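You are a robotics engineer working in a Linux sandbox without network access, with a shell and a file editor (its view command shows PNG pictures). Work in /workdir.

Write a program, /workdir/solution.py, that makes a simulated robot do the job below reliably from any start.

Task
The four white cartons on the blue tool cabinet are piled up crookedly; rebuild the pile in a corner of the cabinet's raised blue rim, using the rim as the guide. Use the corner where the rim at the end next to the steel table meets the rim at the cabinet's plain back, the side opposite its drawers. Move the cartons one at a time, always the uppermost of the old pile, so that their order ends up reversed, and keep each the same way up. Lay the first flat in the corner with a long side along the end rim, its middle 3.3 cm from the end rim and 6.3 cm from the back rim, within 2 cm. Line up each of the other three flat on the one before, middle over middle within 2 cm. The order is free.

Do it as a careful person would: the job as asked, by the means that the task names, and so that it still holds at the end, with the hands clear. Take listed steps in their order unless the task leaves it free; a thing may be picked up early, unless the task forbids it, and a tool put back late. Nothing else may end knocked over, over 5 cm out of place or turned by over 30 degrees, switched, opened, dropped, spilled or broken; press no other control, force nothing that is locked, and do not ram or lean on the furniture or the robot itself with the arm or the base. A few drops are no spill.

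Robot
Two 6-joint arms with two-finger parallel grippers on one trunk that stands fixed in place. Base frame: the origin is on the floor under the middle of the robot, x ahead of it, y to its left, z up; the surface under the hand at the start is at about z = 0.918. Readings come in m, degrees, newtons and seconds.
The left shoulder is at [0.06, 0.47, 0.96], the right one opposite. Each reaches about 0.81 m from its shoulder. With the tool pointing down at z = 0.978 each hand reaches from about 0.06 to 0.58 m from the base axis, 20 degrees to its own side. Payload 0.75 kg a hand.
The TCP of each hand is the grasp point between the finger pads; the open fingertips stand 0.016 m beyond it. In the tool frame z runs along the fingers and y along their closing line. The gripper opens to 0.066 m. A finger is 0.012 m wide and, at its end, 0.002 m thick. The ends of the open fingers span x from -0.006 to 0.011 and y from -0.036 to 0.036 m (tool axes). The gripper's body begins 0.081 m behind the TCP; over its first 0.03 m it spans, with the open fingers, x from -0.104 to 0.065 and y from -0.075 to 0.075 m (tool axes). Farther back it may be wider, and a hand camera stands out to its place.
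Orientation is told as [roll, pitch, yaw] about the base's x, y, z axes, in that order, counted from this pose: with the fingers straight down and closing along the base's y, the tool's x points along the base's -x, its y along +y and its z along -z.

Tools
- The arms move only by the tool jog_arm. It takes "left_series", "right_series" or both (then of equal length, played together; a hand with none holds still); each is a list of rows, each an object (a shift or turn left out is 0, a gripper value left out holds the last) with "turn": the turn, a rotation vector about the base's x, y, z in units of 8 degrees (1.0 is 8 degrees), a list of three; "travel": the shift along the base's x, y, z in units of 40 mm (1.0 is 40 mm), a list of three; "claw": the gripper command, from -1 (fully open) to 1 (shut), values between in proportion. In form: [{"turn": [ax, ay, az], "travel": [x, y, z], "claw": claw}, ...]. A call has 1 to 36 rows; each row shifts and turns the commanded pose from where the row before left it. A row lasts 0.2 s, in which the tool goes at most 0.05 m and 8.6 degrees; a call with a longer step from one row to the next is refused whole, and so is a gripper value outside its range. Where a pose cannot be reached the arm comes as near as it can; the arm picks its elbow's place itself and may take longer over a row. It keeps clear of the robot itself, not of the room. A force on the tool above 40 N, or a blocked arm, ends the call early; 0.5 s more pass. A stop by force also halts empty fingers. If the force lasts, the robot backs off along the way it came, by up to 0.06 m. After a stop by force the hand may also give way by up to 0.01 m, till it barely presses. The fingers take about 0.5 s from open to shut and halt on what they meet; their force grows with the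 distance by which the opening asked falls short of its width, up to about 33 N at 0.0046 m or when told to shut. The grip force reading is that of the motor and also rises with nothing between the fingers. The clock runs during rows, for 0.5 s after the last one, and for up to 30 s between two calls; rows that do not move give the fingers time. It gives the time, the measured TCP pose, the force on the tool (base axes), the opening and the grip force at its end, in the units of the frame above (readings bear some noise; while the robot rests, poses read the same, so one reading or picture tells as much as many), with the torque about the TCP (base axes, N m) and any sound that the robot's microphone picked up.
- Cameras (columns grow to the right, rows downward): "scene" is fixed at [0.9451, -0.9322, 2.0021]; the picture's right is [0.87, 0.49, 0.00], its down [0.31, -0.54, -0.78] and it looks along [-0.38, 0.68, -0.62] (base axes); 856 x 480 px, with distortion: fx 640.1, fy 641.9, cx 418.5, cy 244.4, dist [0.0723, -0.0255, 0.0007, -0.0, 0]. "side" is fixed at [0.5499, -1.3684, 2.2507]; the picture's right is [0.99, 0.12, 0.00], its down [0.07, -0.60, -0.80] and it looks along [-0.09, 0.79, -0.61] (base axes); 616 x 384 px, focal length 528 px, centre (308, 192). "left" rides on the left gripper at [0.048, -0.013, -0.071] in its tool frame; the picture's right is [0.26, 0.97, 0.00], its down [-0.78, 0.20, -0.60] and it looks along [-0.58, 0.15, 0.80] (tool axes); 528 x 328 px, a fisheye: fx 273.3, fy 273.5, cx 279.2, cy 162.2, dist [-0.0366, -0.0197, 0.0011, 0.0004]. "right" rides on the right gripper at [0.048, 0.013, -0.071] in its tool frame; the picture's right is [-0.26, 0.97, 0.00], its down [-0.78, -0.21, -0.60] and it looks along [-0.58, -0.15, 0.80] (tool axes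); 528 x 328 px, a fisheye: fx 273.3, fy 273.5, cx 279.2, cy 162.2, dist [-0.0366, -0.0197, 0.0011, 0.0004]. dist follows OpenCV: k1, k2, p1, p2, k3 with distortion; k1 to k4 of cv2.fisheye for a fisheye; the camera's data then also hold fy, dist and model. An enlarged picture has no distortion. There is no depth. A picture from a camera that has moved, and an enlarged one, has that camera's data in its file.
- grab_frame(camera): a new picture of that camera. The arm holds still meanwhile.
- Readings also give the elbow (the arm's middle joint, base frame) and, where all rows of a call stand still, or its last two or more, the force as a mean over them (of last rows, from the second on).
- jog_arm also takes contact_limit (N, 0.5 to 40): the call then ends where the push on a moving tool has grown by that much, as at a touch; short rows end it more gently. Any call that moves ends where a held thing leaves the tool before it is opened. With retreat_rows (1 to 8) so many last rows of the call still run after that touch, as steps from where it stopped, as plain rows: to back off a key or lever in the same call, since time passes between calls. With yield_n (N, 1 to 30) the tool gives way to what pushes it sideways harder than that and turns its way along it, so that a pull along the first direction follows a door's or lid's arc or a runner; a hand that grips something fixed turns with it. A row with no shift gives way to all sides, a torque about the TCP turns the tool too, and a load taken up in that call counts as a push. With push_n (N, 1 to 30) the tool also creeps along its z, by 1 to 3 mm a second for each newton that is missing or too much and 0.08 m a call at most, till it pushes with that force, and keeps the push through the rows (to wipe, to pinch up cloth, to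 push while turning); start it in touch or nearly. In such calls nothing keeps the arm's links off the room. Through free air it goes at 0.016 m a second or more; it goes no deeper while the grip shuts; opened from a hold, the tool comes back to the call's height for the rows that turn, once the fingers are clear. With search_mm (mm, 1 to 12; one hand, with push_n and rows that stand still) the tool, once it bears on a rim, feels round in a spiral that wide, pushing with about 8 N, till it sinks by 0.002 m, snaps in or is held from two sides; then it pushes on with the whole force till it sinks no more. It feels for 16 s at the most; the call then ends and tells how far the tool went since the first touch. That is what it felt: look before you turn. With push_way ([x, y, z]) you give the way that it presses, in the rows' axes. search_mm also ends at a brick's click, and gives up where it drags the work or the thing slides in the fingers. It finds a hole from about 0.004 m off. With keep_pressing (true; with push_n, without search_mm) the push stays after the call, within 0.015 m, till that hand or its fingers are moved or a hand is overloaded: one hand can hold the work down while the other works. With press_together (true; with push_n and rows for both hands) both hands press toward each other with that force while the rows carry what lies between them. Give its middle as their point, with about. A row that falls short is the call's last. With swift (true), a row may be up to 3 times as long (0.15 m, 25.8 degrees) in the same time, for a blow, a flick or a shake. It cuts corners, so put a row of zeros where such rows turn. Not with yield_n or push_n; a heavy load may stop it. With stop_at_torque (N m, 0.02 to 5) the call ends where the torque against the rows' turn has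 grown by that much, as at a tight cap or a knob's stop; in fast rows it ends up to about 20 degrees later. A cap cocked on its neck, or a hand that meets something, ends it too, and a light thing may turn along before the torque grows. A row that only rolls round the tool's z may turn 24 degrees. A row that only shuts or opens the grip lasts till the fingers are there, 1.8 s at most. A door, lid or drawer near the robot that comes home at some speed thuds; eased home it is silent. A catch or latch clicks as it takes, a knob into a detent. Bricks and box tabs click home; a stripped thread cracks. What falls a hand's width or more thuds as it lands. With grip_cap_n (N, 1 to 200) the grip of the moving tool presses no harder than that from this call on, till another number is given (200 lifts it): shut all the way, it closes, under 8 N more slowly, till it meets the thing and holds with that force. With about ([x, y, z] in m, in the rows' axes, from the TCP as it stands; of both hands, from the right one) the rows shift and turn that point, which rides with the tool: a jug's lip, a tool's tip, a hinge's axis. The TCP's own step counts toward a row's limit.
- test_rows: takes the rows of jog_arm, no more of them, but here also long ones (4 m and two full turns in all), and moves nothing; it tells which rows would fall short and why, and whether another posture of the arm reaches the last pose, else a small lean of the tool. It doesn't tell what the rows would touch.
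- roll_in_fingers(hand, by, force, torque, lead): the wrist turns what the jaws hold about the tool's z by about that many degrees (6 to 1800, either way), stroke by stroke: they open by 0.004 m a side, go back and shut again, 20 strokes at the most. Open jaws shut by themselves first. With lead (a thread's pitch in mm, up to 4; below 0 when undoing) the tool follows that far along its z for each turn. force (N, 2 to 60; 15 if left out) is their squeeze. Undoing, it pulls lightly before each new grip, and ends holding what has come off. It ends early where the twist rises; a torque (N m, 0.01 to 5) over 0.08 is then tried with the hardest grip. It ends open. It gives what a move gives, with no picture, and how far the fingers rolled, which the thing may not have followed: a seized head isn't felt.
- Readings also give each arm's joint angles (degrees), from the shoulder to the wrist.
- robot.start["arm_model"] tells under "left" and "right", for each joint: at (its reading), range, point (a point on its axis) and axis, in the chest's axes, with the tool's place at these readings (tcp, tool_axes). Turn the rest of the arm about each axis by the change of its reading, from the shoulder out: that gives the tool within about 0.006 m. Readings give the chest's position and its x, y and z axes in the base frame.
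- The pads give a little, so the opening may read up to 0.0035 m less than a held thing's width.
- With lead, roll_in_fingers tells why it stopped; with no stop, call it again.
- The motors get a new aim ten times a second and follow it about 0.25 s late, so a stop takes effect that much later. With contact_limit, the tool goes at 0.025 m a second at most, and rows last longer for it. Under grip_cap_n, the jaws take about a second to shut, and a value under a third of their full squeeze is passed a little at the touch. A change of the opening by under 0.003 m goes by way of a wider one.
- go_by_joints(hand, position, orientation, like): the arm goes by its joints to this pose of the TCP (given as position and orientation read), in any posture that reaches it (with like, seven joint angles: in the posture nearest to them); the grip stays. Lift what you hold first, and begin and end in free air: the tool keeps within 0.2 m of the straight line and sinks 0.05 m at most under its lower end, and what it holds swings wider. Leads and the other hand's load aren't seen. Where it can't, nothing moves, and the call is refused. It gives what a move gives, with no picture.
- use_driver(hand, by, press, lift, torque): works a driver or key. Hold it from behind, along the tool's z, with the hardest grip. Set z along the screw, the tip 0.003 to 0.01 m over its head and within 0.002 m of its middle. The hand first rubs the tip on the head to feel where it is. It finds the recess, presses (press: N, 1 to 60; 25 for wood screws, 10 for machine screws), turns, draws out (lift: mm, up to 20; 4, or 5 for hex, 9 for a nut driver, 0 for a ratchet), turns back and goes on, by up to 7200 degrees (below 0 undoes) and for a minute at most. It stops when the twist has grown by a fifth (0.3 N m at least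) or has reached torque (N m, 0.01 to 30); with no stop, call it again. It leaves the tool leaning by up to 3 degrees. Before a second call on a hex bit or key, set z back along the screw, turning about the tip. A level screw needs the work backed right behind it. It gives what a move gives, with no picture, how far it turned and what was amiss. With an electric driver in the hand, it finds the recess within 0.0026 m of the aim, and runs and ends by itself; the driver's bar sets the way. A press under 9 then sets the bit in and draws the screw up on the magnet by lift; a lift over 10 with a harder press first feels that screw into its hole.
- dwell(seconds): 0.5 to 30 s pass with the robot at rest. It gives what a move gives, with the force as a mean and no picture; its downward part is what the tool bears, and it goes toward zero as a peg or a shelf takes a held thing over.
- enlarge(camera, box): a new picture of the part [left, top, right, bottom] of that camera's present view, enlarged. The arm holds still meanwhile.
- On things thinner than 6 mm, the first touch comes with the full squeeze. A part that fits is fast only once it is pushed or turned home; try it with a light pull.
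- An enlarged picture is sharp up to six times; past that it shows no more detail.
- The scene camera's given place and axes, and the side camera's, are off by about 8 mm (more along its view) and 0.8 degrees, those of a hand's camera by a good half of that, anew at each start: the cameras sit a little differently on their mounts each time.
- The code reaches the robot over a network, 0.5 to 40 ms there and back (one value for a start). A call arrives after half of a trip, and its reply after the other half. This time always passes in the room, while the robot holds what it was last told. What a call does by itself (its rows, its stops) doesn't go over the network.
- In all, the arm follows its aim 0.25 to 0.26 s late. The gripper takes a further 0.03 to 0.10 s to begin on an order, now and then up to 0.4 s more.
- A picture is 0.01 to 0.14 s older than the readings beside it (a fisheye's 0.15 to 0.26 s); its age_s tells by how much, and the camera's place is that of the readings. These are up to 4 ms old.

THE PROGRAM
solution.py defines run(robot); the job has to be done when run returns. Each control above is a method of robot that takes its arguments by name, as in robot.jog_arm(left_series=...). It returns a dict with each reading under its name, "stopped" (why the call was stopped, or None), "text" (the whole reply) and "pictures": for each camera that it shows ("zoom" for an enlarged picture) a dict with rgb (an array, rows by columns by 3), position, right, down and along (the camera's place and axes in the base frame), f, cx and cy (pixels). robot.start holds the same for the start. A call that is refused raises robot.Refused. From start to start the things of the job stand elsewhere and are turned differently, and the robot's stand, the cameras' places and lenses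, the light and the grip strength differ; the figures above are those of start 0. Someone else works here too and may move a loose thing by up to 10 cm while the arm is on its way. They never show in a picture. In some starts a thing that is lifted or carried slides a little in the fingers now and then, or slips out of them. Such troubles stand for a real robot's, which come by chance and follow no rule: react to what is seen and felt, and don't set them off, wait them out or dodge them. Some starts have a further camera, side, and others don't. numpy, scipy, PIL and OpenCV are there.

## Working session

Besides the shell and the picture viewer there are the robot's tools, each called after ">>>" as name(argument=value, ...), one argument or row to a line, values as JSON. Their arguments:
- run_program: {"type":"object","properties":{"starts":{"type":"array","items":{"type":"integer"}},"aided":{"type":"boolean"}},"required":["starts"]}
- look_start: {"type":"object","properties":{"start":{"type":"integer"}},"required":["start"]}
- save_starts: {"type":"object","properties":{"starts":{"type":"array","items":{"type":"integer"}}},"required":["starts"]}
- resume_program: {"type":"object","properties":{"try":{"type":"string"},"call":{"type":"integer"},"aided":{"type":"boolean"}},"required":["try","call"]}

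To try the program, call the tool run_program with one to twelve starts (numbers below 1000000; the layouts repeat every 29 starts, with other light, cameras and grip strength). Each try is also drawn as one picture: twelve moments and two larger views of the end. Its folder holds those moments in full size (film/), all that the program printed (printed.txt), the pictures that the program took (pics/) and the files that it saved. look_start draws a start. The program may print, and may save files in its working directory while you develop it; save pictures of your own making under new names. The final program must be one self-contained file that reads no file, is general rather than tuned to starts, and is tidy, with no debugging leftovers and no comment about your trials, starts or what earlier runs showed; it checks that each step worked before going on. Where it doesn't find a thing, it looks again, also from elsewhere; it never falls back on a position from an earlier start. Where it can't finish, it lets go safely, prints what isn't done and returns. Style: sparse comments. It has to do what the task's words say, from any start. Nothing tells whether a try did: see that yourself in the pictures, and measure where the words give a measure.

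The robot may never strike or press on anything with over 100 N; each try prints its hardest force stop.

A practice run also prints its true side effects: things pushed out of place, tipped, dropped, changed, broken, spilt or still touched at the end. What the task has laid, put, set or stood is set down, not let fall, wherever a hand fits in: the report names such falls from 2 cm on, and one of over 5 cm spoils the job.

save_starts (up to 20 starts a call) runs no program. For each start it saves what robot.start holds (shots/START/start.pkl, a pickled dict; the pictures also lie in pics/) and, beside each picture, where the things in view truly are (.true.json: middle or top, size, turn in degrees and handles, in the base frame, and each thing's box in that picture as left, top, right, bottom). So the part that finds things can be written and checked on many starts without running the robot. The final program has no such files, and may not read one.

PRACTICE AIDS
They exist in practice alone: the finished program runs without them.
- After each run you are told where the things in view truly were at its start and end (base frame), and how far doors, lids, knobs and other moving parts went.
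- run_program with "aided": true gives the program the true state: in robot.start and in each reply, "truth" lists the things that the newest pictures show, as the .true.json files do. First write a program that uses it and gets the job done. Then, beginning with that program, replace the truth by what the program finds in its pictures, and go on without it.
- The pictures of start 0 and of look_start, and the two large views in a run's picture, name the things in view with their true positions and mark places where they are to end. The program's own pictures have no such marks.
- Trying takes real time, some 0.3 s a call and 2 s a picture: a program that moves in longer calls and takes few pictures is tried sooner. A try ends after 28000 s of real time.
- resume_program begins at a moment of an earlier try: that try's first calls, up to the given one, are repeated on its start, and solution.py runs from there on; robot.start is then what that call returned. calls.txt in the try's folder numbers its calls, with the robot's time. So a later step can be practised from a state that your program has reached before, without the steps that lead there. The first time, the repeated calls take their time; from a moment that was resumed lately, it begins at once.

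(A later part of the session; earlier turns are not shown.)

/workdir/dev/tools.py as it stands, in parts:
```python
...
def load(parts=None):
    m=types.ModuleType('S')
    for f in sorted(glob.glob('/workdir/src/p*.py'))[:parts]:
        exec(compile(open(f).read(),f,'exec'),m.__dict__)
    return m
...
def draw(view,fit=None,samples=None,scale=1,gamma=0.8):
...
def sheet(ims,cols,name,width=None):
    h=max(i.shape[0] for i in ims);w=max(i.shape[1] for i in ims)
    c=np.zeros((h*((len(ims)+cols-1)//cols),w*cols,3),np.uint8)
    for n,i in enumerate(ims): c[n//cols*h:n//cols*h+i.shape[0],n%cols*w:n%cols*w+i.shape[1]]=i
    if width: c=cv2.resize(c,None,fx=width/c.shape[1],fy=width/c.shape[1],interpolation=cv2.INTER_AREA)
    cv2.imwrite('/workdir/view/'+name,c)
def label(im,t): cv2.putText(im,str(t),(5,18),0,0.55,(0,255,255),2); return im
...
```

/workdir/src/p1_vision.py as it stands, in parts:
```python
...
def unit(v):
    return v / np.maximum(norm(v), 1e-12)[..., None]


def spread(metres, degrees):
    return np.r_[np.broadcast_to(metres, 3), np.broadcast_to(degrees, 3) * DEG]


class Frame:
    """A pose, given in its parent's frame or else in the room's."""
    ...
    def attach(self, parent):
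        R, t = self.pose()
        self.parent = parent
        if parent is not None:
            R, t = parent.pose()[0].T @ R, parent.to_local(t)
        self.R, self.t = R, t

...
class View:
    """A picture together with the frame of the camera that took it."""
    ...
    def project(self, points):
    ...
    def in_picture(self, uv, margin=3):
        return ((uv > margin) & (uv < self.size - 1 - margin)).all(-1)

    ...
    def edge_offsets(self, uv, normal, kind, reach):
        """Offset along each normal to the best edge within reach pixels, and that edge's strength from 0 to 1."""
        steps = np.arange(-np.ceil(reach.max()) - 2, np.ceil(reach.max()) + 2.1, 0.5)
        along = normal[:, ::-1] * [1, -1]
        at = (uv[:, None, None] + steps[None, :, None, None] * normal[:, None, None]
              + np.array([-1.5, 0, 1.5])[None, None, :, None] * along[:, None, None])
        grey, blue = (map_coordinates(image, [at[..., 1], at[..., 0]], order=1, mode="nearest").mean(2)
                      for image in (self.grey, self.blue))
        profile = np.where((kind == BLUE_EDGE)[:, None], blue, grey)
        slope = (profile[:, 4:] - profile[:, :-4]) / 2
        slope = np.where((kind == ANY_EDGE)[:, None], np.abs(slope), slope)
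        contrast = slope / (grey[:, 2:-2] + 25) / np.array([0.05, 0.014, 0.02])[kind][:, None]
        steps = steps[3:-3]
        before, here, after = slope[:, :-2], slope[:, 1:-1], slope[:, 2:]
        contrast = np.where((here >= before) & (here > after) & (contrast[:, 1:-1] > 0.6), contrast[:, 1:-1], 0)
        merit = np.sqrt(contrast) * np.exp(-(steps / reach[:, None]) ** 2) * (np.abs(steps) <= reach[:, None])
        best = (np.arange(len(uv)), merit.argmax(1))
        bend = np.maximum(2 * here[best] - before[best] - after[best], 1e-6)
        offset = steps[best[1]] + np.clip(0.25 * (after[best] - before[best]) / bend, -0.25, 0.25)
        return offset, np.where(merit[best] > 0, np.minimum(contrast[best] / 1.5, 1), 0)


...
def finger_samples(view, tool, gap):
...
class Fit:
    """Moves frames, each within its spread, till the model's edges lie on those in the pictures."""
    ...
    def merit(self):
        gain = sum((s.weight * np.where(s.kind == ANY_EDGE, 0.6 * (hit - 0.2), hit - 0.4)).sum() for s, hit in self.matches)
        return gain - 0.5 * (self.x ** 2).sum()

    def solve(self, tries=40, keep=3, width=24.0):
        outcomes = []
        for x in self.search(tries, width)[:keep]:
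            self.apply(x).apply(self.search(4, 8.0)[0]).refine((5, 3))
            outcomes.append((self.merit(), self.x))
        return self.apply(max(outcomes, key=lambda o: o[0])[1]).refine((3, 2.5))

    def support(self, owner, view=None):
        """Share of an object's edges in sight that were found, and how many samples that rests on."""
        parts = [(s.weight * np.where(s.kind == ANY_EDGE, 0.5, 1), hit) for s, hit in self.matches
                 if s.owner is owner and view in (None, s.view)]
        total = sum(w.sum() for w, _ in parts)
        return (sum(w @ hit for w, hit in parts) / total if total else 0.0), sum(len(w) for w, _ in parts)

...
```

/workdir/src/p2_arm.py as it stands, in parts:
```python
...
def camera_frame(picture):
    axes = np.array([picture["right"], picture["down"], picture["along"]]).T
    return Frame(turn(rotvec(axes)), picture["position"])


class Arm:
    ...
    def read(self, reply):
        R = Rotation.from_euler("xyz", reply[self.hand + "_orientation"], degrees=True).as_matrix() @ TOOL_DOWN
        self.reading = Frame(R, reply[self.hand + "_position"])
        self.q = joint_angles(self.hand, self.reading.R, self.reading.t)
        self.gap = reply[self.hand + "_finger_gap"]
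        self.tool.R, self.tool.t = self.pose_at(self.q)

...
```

```bash
cd /workdir && cat > dev/t_cal.py <<'E'
from dev.tools import *
from PIL import Image
S=load()
D=pickle.load(open('/workdir/dev/cal.pkl','rb'))
def mk(e):
    R=S.Rotation.from_euler('xyz',e['ori'],degrees=True).as_matrix()@S.TOOL_DOWN
    rd=S.Frame(R,e['pos']); pic=dict(e['pic'],rgb=np.array(Image.open(e['path']).convert('RGB')))
    m=S.camera_frame(pic); m.attach(rd)
    tool=S.Frame(); return S.View(pic,S.Frame(m.R,m.t,tool)),tool
def tips(v,gap): 
    return v.project(np.array([(S.FINGER_TIP+S.EY*gap/2)*[1,s,1] for s in(-1,1)]))[0]
def base(e):
    v,tool=mk(e)
    f=S.Fit(lambda:S.finger_samples(v,tool,e['gap']),{v.camera:S.spread(0.0045,0.4)}).solve()
    return v,tool,f
if __name__=='__main__':
    res={}
    for n,hand,L in D:
        rs=[]
        for e in L[:8]:
            v,tool,f=base(e)
            rs.append((e['i'],f.support(tool)[0],f.merit(),f.x.copy(),tips(v,e['gap'])))
        T=np.array([r[4] for r in rs]); med=np.median(T,0)
        dev=np.abs(T-med).max((1,2))
        res[n,hand]=rs
        print(n[:13],hand[0],' '.join('%d/%.1f%s'%(100*r[1],d,'*' if d>3 else '') for r,d in zip(rs,dev)))
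    pickle.dump(res,open('/workdir/dev/cal_base.pkl','wb'))
E
time ./py dev/t_cal.py
```

```text
013_start55 l 99/0.1 98/0.1 98/0.1 64/20.0* 95/0.1
013_start55 r 99/0.2 97/0.0 97/0.0 81/0.3 97/0.0 100/0.1 100/0.1 52/0.6
013_start66 r 99/0.2 97/0.2 97/0.2 27/0.7 95/0.1 89/0.2 87/0.2 56/0.2
013_start68 l 99/0.1 84/0.1 82/0.2 64/15.1* 85/0.3
013_start68 r 100/0.2 100/0.1 100/0.1 64/0.2 100/0.1 100/0.1 100/0.1 46/0.1
013_start70 l 93/0.2 100/0.1 100/0.0 77/12.8* 95/0.4 99/0.1 97/0.1 69/12.9*
013_start72 l 99/0.2 82/0.1 80/0.1 72/0.1 92/0.1 83/0.1 79/0.2 77/15.8*
013_start72 r 90/0.0 86/0.1 88/0.0 61/14.3* 89/0.0 91/0.1 88/0.1 60/0.1
013_start73 l 96/0.2 100/0.1 99/0.1 82/0.1 64/13.0* 81/0.4 84/21.1* 74/20.9*
013_start75 l 100/0.1 100/0.1 100/0.1 79/13.1* 93/0.3 92/0.1 87/0.1 64/13.4*
013_start76 l 99/0.0 94/0.2 95/0.2 60/14.0* 83/14.2*
013_start76 r 91/0.1 99/0.0 98/0.0 63/0.1 93/0.1 100/0.1 100/0.1 59/14.2*
013_start77 r 95/0.1 98/0.2 97/0.2 54/15.0* 95/0.1 87/0.1 87/0.2 68/14.8*
013_start80 l 99/0.1 99/0.0 99/0.0 77/18.9* 99/0.1 89/0.1 79/0.2 69/13.8*
013_start81 l 98/0.0 100/0.2 100/0.2 66/0.2 90/0.2 91/0.1 94/0.1 64/0.1
013_start83 l 99/0.1 95/0.1 87/0.0 67/0.2 98/0.1 79/0.1 79/0.2 65/0.3
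013_start83 r 99/0.2 89/0.2 88/0.3 69/0.2 85/0.1 87/0.1 86/0.1 60/0.3
014_start61 r 99/0.1 99/0.1 99/0.2 82/14.3* 83/0.2 86/0.1 84/0.1 85/19.8*
014_start66 r 99/0.1 97/0.2 97/0.1 37/0.6 95/0.1 88/0.1 88/0.2 51/0.4
014_start72 l 98/0.2 81/0.1 77/0.1 73/0.1 89/0.1 81/0.0 78/0.0 64/0.1
014_start73 l 96/0.2 100/0.1 100/0.1 83/0.1 86/0.5 78/21.0* 82/21.1* 74/20.9*
014_start78 r 98/0.2 97/0.1 99/0.1 53/0.4 92/0.1 90/0.1 88/0.2 62/0.2
014_start83 l 99/0.1 94/0.2 88/0.2 63/0.1 98/0.1 76/0.2 75/0.2 65/0.4
014_start83 r 99/0.1 90/0.1 87/0.1 71/0.2 84/0.2 86/0.1 87/0.1 59/0.2
014_start85 l 99/7.7* 95/7.6* 87/7.7* 53/7.8* 89/7.7* 86/7.7* 87/7.6* 72/7.6*
014_start85 r 97/0.1 93/0.1 93/0.1 71/17.0* 93/0.2 100/0.0 99/0.1 54/0.4
014_start86 l 94/0.2 100/0.1 100/0.1 70/15.1* 89/0.1 74/0.3 73/0.3 71/15.0*
014_start86 r 100/0.2 53/0.2 50/0.3 42/0.3 80/17.5* 100/0.2 100/0.2 52/0.5
020_start118 l 98/0.1 99/0.1 99/0.1 67/15.2* 92/0.3 99/0.2 93/0.2 56/15.6*
020_start118 r 99/0.1 89/0.2 88/0.1 51/0.1 98/0.1
020_start125 l 99/0.1 100/0.0 100/0.0 52/0.6 99/0.1 99/0.0 99/0.0 32/1.0
020_start125 r 100/0.0 83/0.3 84/0.2 55/14.5* 95/0.1
020_start147 l 99/0.1 99/0.1 99/0.1 63/0.3 94/0.2 99/0.0 99/0.1 52/0.4
020_start147 r 95/0.2 94/0.1 84/0.1 65/0.5 91/0.1 83/0.2 84/0.2 66/15.4*
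020_start176 l 99/0.1 99/0.1 99/0.1 62/0.1 94/0.2 100/0.1 99/0.0 57/0.2
020_start176 r 99/0.1 85/0.3 85/0.3 69/14.4* 100/0.2
021_start2 l 99/0.0 99/0.1 99/0.1 79/12.3* 97/0.1 93/0.2 82/12.3* 80/12.3*
021_start31 l 99/0.2 99/0.1 99/0.1 56/0.4 94/0.1 99/0.1 98/0.1 56/0.3
021_start31 r 96/0.0 86/0.2 89/13.2* 64/13.3* 98/0.1 89/0.1 88/0.1 70/13.2*
021_start7 l 94/0.1 99/0.1 99/0.2 68/0.1 99/0.2 99/0.3 73/0.3 96/0.1
021_start9 l 99/0.0 99/0.0 99/0.0 80/14.2* 87/0.4 99/0.2 93/0.2 75/14.1*
021_start9 r 96/0.0
022_start1 l 97/0.0 99/0.1 99/0.0 72/15.5* 98/0.5 98/0.5 60/15.3* 97/0.2
022_start1 r 94/13.8* 87/0.3 90/0.1 88/0.2 83/0.4 88/0.2 89/0.2 88/0.3
022_start11 l 99/0.1 99/0.0 99/0.0 69/0.2 99/0.0 99/0.1 71/0.1 71/0.4
022_start11 r 93/0.0
022_start2 l 99/0.1 99/0.0 99/0.0 67/12.2* 99/0.5 94/0.6 58/12.1* 97/0.0
022_start2 r 93/7.9* 78/7.9* 85/7.8* 76/7.8* 83/7.9* 83/7.8* 86/7.8* 67/8.1*
022_start5 r 100/0.5 100/0.3 98/0.2 69/0.4 54/0.6 44/0.6 51/0.5 55/0.4
022_start6 l 96/0.1 100/0.1 100/0.1 69/13.6* 95/0.2 95/0.2 52/13.5* 100/0.0
022_start6 r 90/0.0 71/0.1 73/0.2 73/19.5* 72/0.2 91/0.2 89/0.2 51/0.1
023_start206 r 98/13.1* 98/13.2* 100/13.2* 76/0.4 90/0.1 91/0.2 90/0.1 83/0.4
023_start211 l 98/0.0
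023_start211 r 97/0.1 98/0.1 97/0.1 56/14.3* 93/0.2 87/0.2 84/0.3 72/14.5*
023_start213 l 99/0.1 98/0.0 93/0.1 46/0.4 93/0.2
023_start213 r 94/0.1 94/0.1 94/0.1 47/0.4 92/0.1 99/0.2 95/0.2 43/0.5
023_start219 l 99/0.1 99/0.1 99/0.1 68/14.6* 98/0.1 97/0.0 98/0.0 49/0.3
023_start219 r 96/0.1 91/0.0 93/0.0 64/14.9* 83/0.2 93/0.2 87/0.2 72/18.8*
023_start221 l 97/0.2 96/0.1 94/0.1 64/17.3* 84/17.0*
023_start221 r 94/0.2 98/0.1 98/0.1 59/0.2 94/0.2 100/0.0 100/0.0 41/0.4
023_start222 r 97/0.1 99/0.2 98/0.1 46/16.0* 99/0.3 99/0.3 53/0.4 94/0.1
023_start223 r 98/0.2 95/0.1 94/0.1 62/15.3* 94/0.1 93/0.1 64/15.3* 90/0.1
023_start226 l 97/0.2 100/0.2 99/0.1 72/13.6* 99/0.1 99/0.1 98/0.1 58/14.0*
023_start228 l 98/0.1 92/0.2 88/0.1 64/0.0 96/0.1 74/0.2 73/0.2 80/20.8*
023_start228 r 94/13.4* 89/0.1 88/0.1 77/0.4 86/0.2 87/0.2 75/20.0* 89/0.1
023_start229 l 99/0.1 99/0.1 99/0.1 73/0.1 99/0.1 99/0.1 99/0.1 97/0.3
023_start229 r 99/11.7* 98/11.8* 98/11.8* 81/19.7* 91/0.1 90/0.1 79/0.4 88/0.2
023_start230 l 99/0.1 96/0.2 93/0.0 55/14.4* 89/14.6*
023_start230 r 97/0.2 95/0.1 94/0.1 73/14.6* 94/0.1 99/0.1 99/0.1 66/14.6*
023_start231 l 99/0.0 99/0.0 99/0.1 61/0.3 99/0.0 99/0.0 51/0.5 100/0.1
023_start231 r 100/0.1 100/0.1 100/0.1 70/13.4* 95/0.1 91/0.2 86/0.2 58/0.8
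024_start294 l 97/0.0 100/0.1 100/0.1 63/17.3* 79/0.1 93/0.0 94/0.1 58/0.3
024_start294 r 96/0.2 71/0.2 71/0.1 60/0.2 80/0.3 66/0.1 67/0.2 57/0.2
024_start299 l 98/0.1 100/0.1 100/0.1 54/18.8* 99/0.1 100/0.1 99/0.2 55/18.8*
024_start299 r 99/0.2 87/0.1 87/0.2 68/20.2* 100/0.3
024_start302 l 98/0.0 99/0.0 99/0.0 70/0.1 95/0.4 99/0.1 99/0.1 61/15.1*
024_start304 l 99/0.1 85/0.0 85/0.1 73/0.1 95/0.2 84/0.1 78/0.2 62/0.1
024_start306 l 98/0.1 99/0.1 99/0.1 59/0.2 99/0.1 99/0.1 99/0.1 40/0.4
024_start308 l 97/0.0 96/0.1 94/0.2 61/15.0* 89/15.2*
024_start308 r 94/0.2 99/0.1 98/0.1 65/0.3 94/0.2 99/0.1 99/0.1 51/0.3
024_start309 r 99/0.1 98/0.3 99/0.2 46/16.0* 95/0.1 88/0.1 87/0.2 61/0.2
024_start310 l 99/0.0
024_start310 r 100/0.1 98/0.0 98/0.1 56/18.0* 95/0.1 91/0.0 90/0.2 64/0.1
024_start312 l 91/0.4 89/0.3 88/0.3 70/0.3 79/0.2 77/0.2 77/0.1 80/0.2
024_start316 l 99/0.1 99/0.0 99/0.1 69/0.2 98/0.5 99/0.5 77/15.1* 93/0.2
024_start316 r 100/9.4* 39/15.8* 39/14.9* 45/16.5* 91/3.4* 100/9.3* 100/9.3* 64/3.5*
024_start317 l 97/0.1 97/0.0 89/0.0 43/0.4 84/0.6
024_start317 r 99/0.2 94/0.0 93/0.1 70/13.4* 96/0.1 100/0.1 100/0.1 62/13.3*
024_start318 l 98/0.1 100/0.1 100/0.1 60/0.3 90/0.1 81/0.2 78/0.3 64/0.4
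024_start318 r 100/0.2 57/0.3 57/0.4 64/15.2* 59/0.2 100/0.2 100/0.2 60/16.2*
real	1m8.633s
user	1m7.783s
sys	0m1.079s
```

```bash
cd /workdir && cat > dev/t_cal2.py <<'E'
from dev.t_cal import *
want=[('023_start206','right',0),('023_start206','right',4),('023_start229','right',0),('023_start229','right',4),('024_start312','left',0),('024_start312','left',4),('023_start228','right',0),('023_start228','right',1)]
ims=[]
for n,h,k in want:
    L=[x[2] for x in D if x[0]==n and x[1]==h][0]; e=L[k]
    v,tool,f=base(e)
    im=draw(v,f,scale=2,gamma=0.6)
    ims.append(label(im[120:,100:1056].copy(),'%s %s %d %.2f m%.1f %s'%(n,h,k,f.support(tool)[0],f.merit(),fmt(f.x,'%.1f'))))
sheet(ims,2,'s.png')
E
./py dev/t_cal2.py
```

```text
(no output)
```

View /workdir/view/s.png

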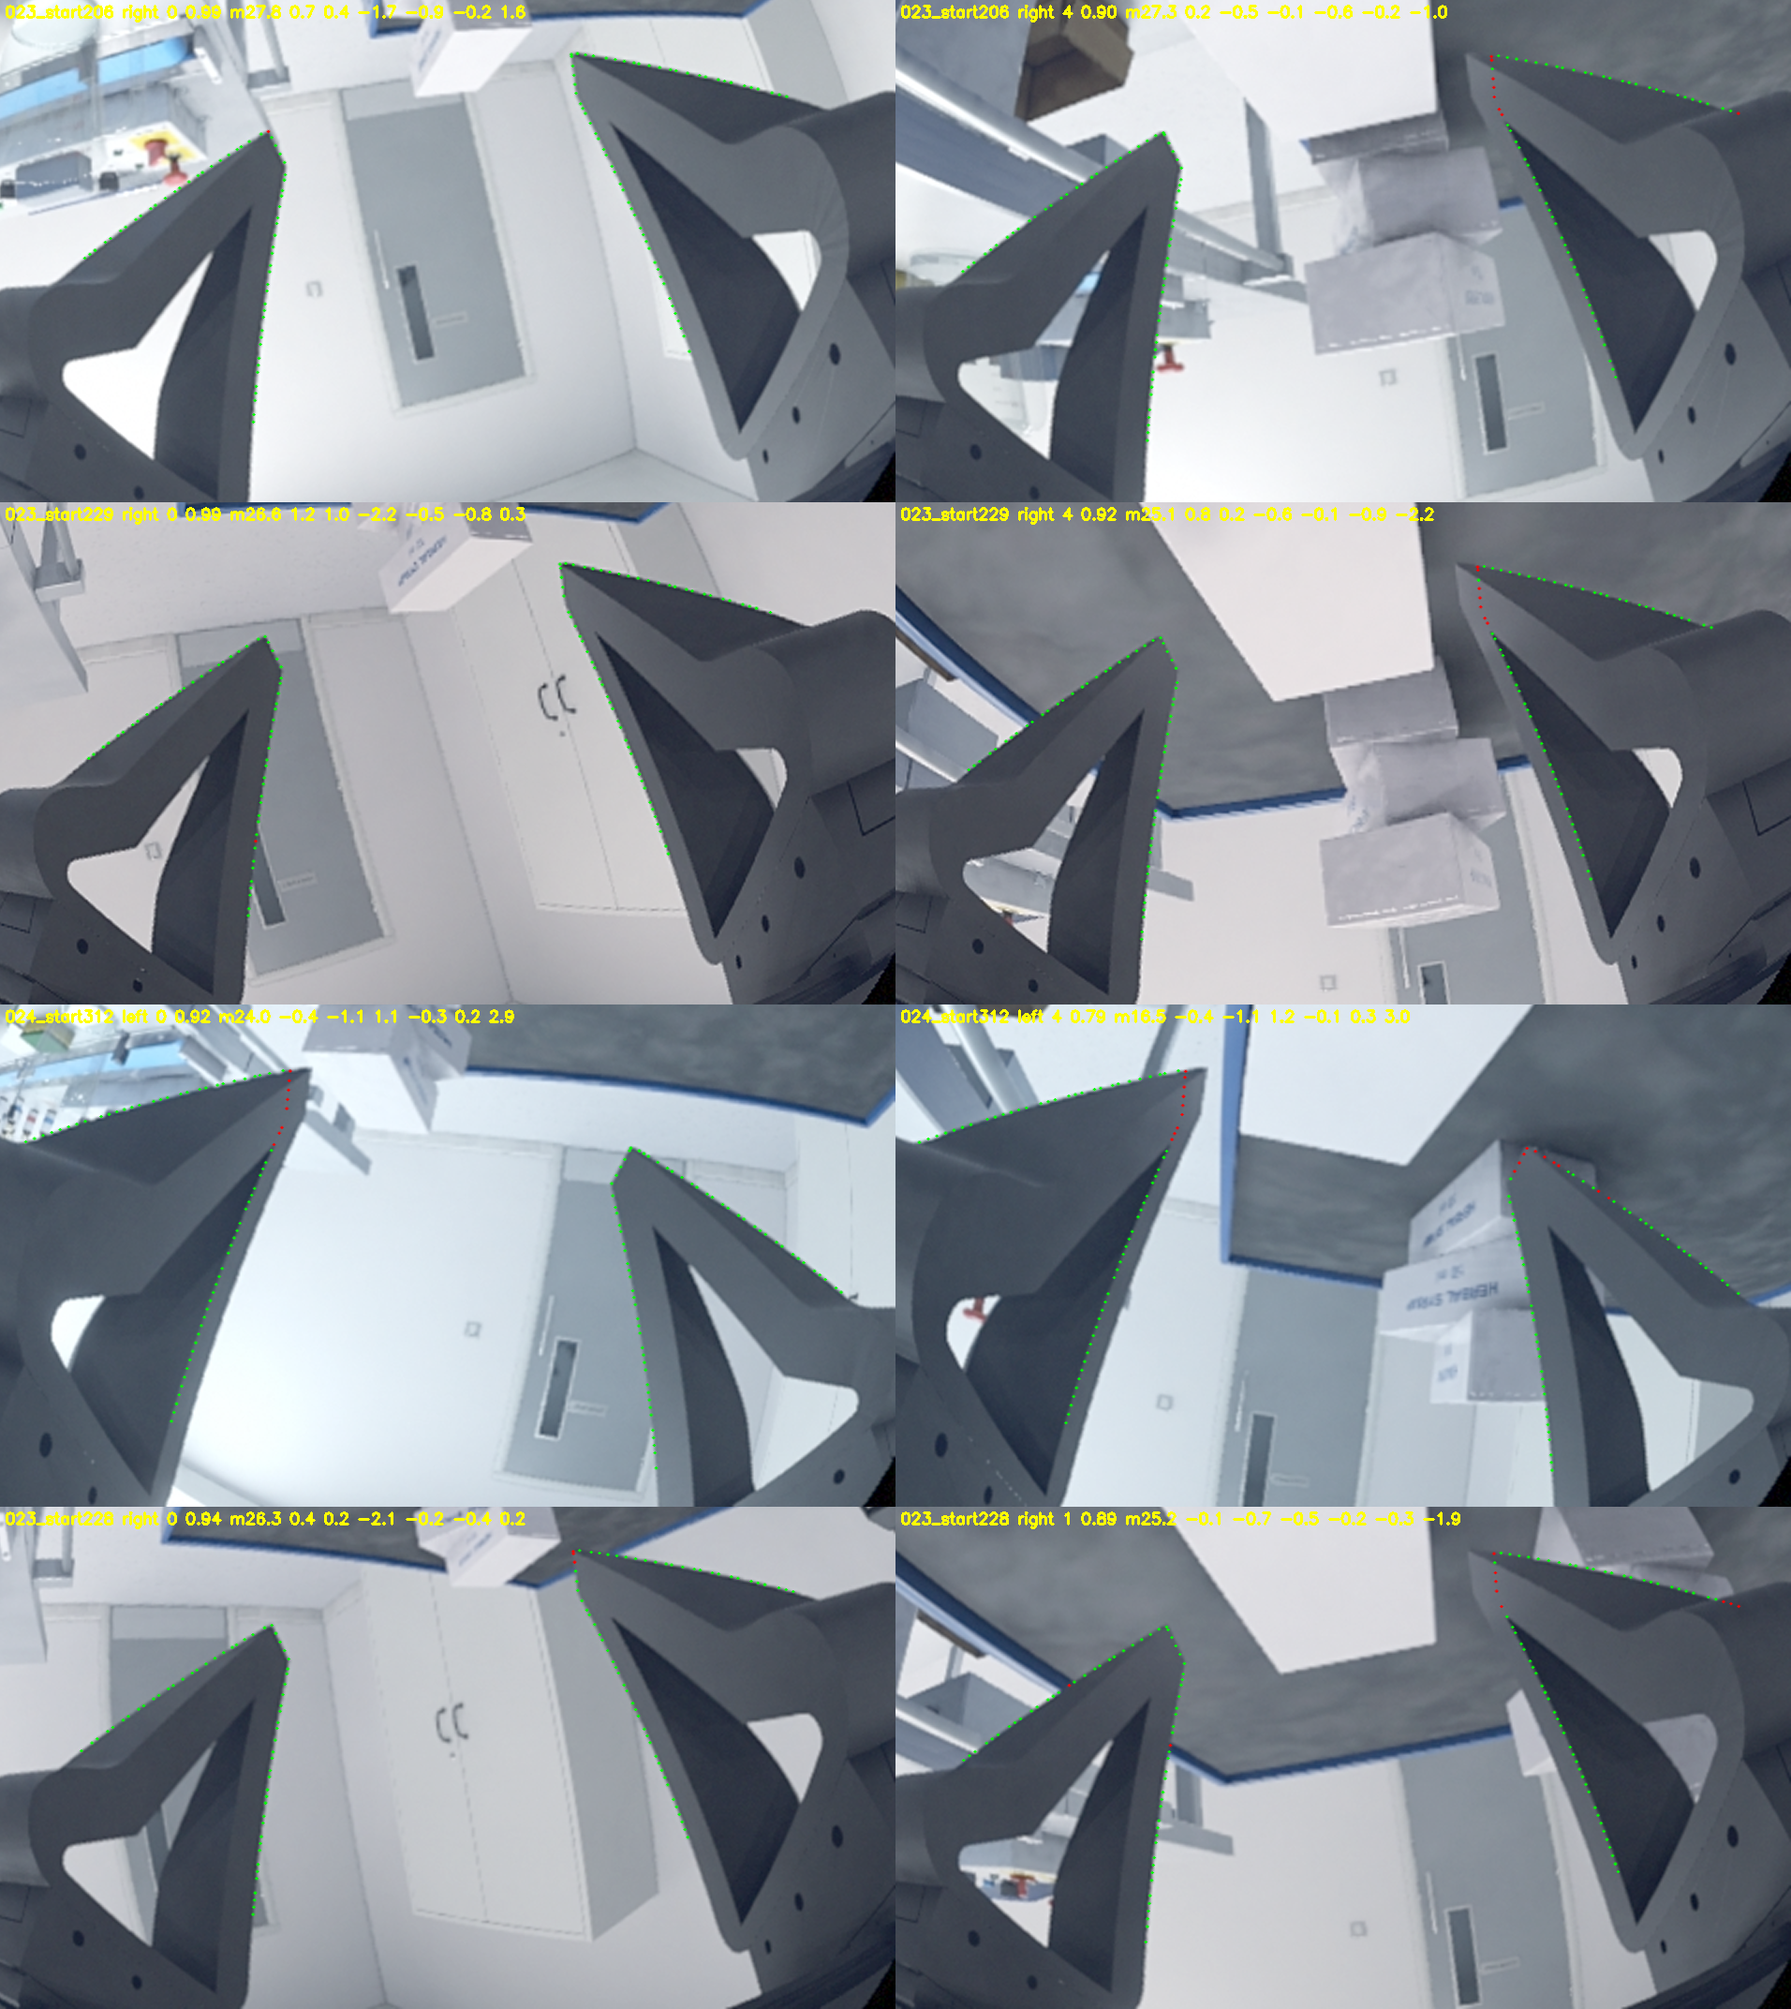

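```bash
cd /workdir && cat > dev/t_cal3.py <<'E'
from dev.t_cal import *
from scipy.optimize import least_squares
views=[]
for n,hand,L in D:
    if '312' in n: continue
    v,tool,f=base(L[0])
    if f.support(tool)[0]>0.975: views.append((v,L[0]['gap'],hand))
print(len(views))
s=np.linspace(0.05,0.95,25)[:,None]
def line(p,zs): return np.r_[p[0],p[1],zs[0]],np.r_[p[2],p[3],zs[1]]
def meas(p,zs,out,kind,reach):
    a,b=line(p,zs); obs=[]
    for v,gap,h in views:
        for side in(-1,1):
            P=(a+s*(b-a)+S.EY*gap/2)*[1,side,1]
            uv=v.project(P)[0]
            t=S.unit(v.project(P+1e-4*(b-a)*[1,side,1])[0]-uv); nrm=t[:,::-1]*[1,-1]
            nrm*=np.sign(((v.project(P+1e-4*out)[0]-uv)*nrm).sum(1))[:,None]
            ok=v.in_picture(uv,10)
            o,st=v.edge_offsets(uv,nrm,np.full(len(uv),kind),np.full(len(uv),reach))
            obs.append((v,gap,side,uv+o[:,None]*nrm,nrm,st*ok))
    return obs
def res(p,zs,obs):
    a,b=line(p,zs)
    return np.concatenate([((v.project((a+s*(b-a)+S.EY*gap/2)*[1,side,1])[0]-uv)*n).sum(1)*st for v,gap,side,uv,n,st in obs])
def fitline(p,zs,out,kind):
    for reach in (5,4,3,2.5,2.5):
        obs=meas(p,zs,out,kind,reach)
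        r=least_squares(res,p,args=(zs,obs),loss='cauchy',f_scale=0.5,x_scale=0.001); p=r.x
        st=np.array([o[5] for o in obs])
        print(reach,fmt(p*1000,'%.2f'),'rms %.2f'%np.sqrt(np.median(r.fun[r.fun!=0]**2)),'strength',fmt(st.mean(0)[::3],'%.2f'))
    return line(p,zs)
A=fitline(np.array([0.0035,0.001,-0.0155,0.005]),(0.002,-0.035),-S.EX,S.LIGHT_ON_DARK) if 0 else None
far=lambda z:S.FINGER_TIP_FAR+(S.FINGER_ROOT_FAR-S.FINGER_TIP_FAR)*(z-0.016)/(-0.056)
print(far(0.002),far(-0.035))
A=fitline(np.r_[far(0.002)[:2]+[0.004,0],far(-0.035)[:2]+[0.004,0]],(0.002,-0.035),-S.EX,S.LIGHT_ON_DARK)
print(A)
ims=[]
for v,gap,h in views[:4]:
    im=draw(v,samples=[],scale=2,gamma=0.6)
    for a,b in (A,):
        for side in(-1,1):
            for uv in v.project((a+s*(b-a)+S.EY*gap/2)*[1,side,1])[0]: cv2.circle(im,tuple(np.rint((uv+.5)*2-.5).astype(int)),1,(0,255,0),-1)
    ims.append(im[120:,100:].copy())
sheet(ims,2,'s.png')
E
./py dev/t_cal3.py
```

```text
63
[-0.006475  0.001375  0.002   ] [-0.01962321  0.00500893 -0.035     ]
5 -6.19 1.32 -19.48 4.97 rms 0.08 strength 0.47 0.50 0.48 0.46 0.45 0.44 0.40 0.38 0.39
4 -6.50 1.40 -19.64 5.00 rms 0.08 strength 0.99 1.00 0.99 0.99 0.99 1.00 1.00 0.99 1.00
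3 -6.50 1.40 -19.63 5.00 rms 0.06 strength 1.00 1.00 1.00 0.99 0.99 1.00 1.00 0.99 1.00
2.5 -6.50 1.40 -19.63 5.00 rms 0.06 strength 1.00 1.00 1.00 0.99 0.99 1.00 1.00 0.99 1.00
2.5 -6.50 1.40 -19.63 5.00 rms 0.06 strength 1.00 1.00 1.00 0.99 0.99 1.00 1.00 0.99 1.00
(array([-0.00650262,  0.00139507,  0.002     ]), array([-0.01963094,  0.00500176, -0.035     ]))
```

View /workdir/view/s.png

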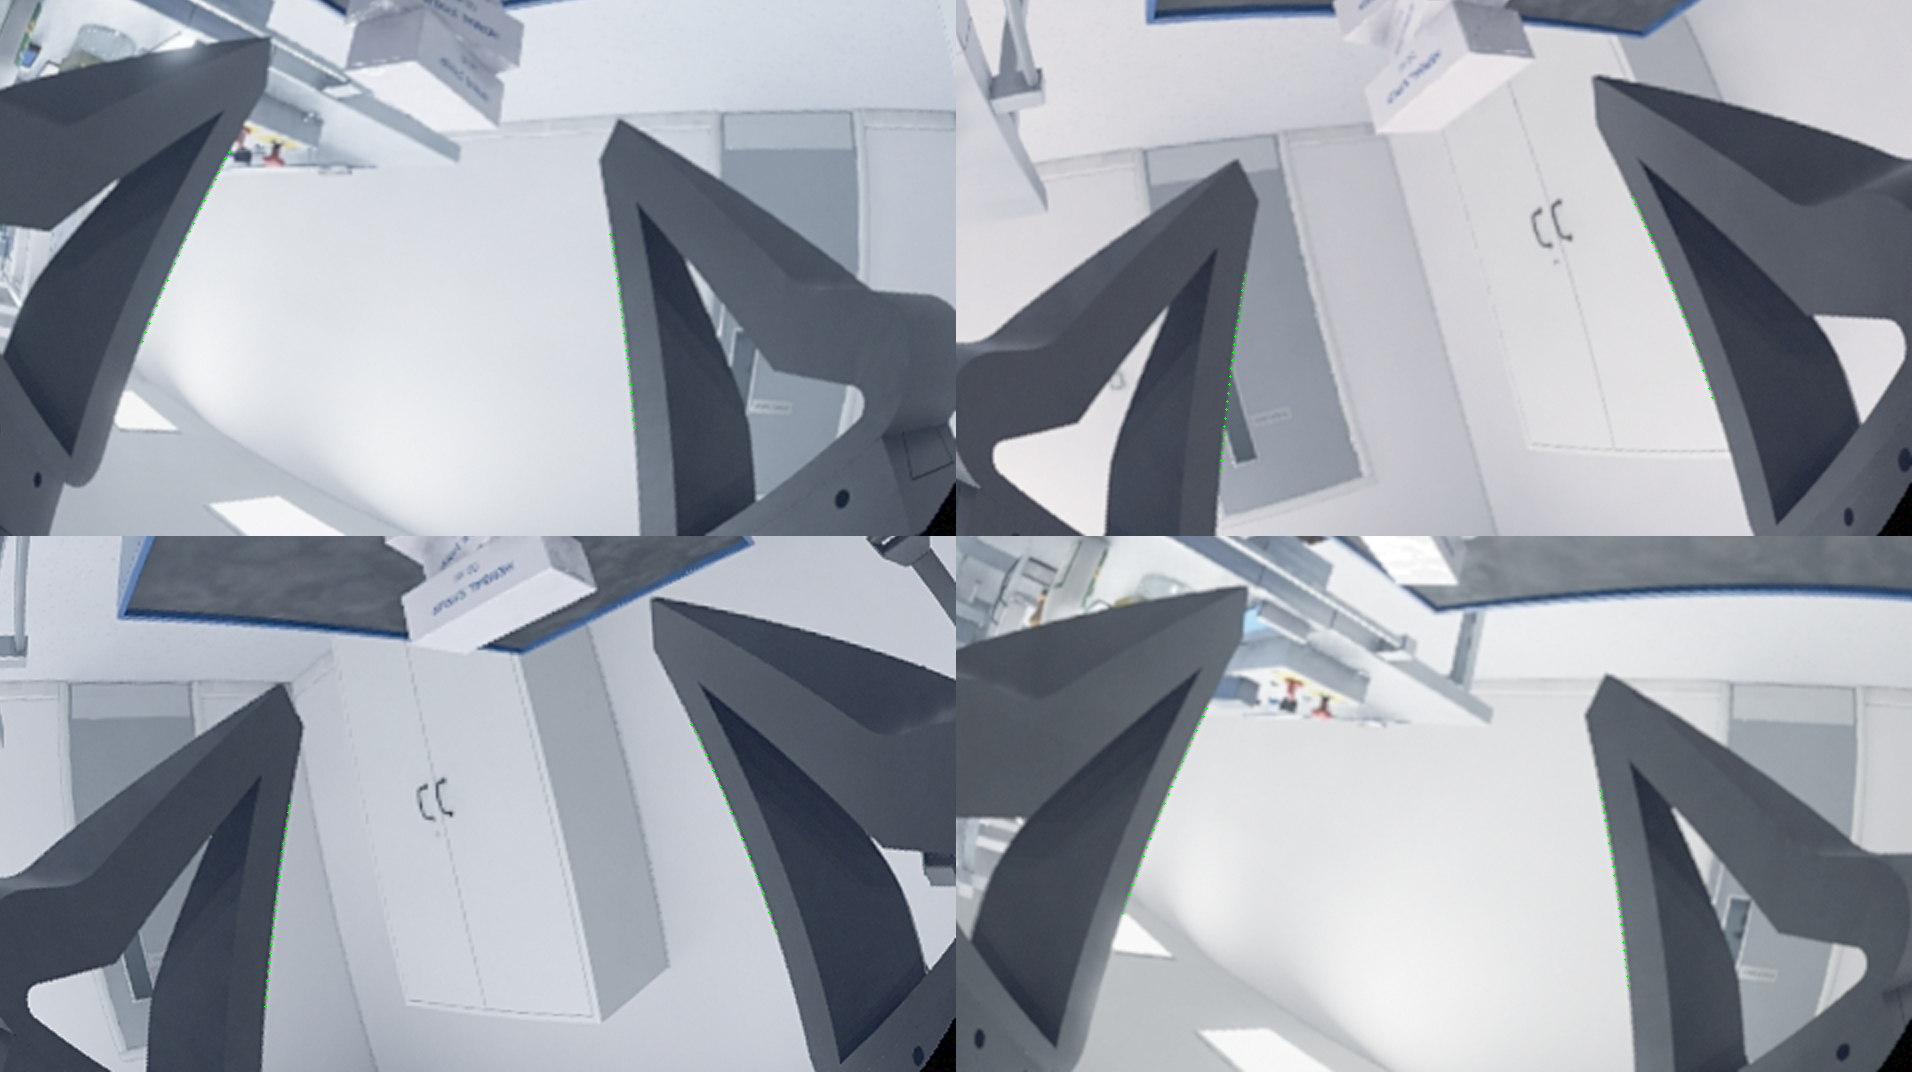

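```bash
cd /workdir && python3 - <<'E'
s=open('dev/t_cal3.py').read()
i=s.index("A=fitline(np.r_[far")
s=s[:i]+'''
def hit(v,gap,side,px,y):
    # point of a pixel on the plane of constant finger y
    r=least_squares(lambda p:v.project((np.array([p[0],y(p[1]),p[1]])+S.EY*gap/2)*[1,side,1])[0]-px,[0,0],x_scale=0.001)
    return r.x
v,gap,h=views[0]
yy=lambda z:0.0055*(0.016-z)/0.056
pts={'apex':(637,203),'low':(673,440),'far':(772,366)}
P={k:hit(v,gap,1,(np.array(p)+[100,120]+.5)/2-.5,yy) for k,p in pts.items()}
print(P)
def ini(a,b,zs): return np.concatenate([[a[0]+(b[0]-a[0])*(z-a[1])/(b[1]-a[1]),yy(z)] for z in zs])
zs=(-0.002,-0.035)
A=fitline(ini(P['apex'],P['low'],zs),zs,-S.EX,S.LIGHT_ON_DARK)
zs=(-0.002,-0.028)
B=fitline(ini(P['apex'],P['far'],zs),zs,S.EX,S.ANY_EDGE)
print(A,B)
ims=[]
for v,gap,h in views[:4]:
    im=draw(v,samples=[],scale=2,gamma=0.6)
    for a,b in (A,B):
        for side in(-1,1):
            for uv in v.project((a+s*(b-a)+S.EY*gap/2)*[1,side,1])[0]: cv2.circle(im,tuple(np.rint((uv+.5)*2-.5).astype(int)),1,(0,255,0),-1)
    ims.append(im[120:,100:].copy())
sheet(ims,2,'s.png')
'''
open('dev/t_cal3.py','w').write(s)
E
./py dev/t_cal3.py
```

```text
63
[-0.006475  0.001375  0.002   ] [-0.01962321  0.00500893 -0.035     ]
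{'apex': array([ 0.00217728, -0.00259057]), 'low': array([-0.01098144, -0.04018317]), 'far': array([ 0.01027596, -0.04306424])}
5 1.79 2.02 -9.81 5.16 rms 0.10 strength 1.00 1.00 1.00 1.00 0.98 0.94 0.89 0.88 0.87
4 1.79 2.02 -9.81 5.16 rms 0.10 strength 1.00 1.00 1.00 1.00 0.97 0.94 0.89 0.88 0.87
3 1.79 2.02 -9.81 5.16 rms 0.10 strength 1.00 1.00 1.00 1.00 0.97 0.94 0.89 0.88 0.87
2.5 1.79 2.02 -9.81 5.16 rms 0.10 strength 1.00 1.00 1.00 1.00 0.97 0.94 0.89 0.88 0.87
2.5 1.79 2.02 -9.81 5.16 rms 0.10 strength 1.00 1.00 1.00 1.00 0.97 0.94 0.89 0.88 0.87
5 1.85 2.15 7.16 4.53 rms 0.16 strength 1.00 1.00 1.00 1.00 1.00 1.00 1.00 1.00 1.00
4 1.82 2.17 7.19 4.51 rms 0.15 strength 1.00 1.00 1.00 1.00 1.00 1.00 1.00 1.00 1.00
3 1.82 2.17 7.21 4.49 rms 0.15 strength 1.00 1.00 1.00 1.00 1.00 1.00 1.00 1.00 1.00
2.5 1.82 2.17 7.21 4.49 rms 0.15 strength 1.00 1.00 1.00 1.00 1.00 1.00 1.00 1.00 1.00
2.5 1.82 2.17 7.21 4.48 rms 0.15 strength 1.00 1.00 1.00 1.00 1.00 1.00 1.00 1.00 1.00
(array([ 0.00179175,  0.00202454, -0.002     ]), array([-0.00980868,  0.00515813, -0.035     ])) (array([ 0.00181666,  0.00217157, -0.002     ]), array([ 0.00721434,  0.0044846 , -0.028     ]))
```

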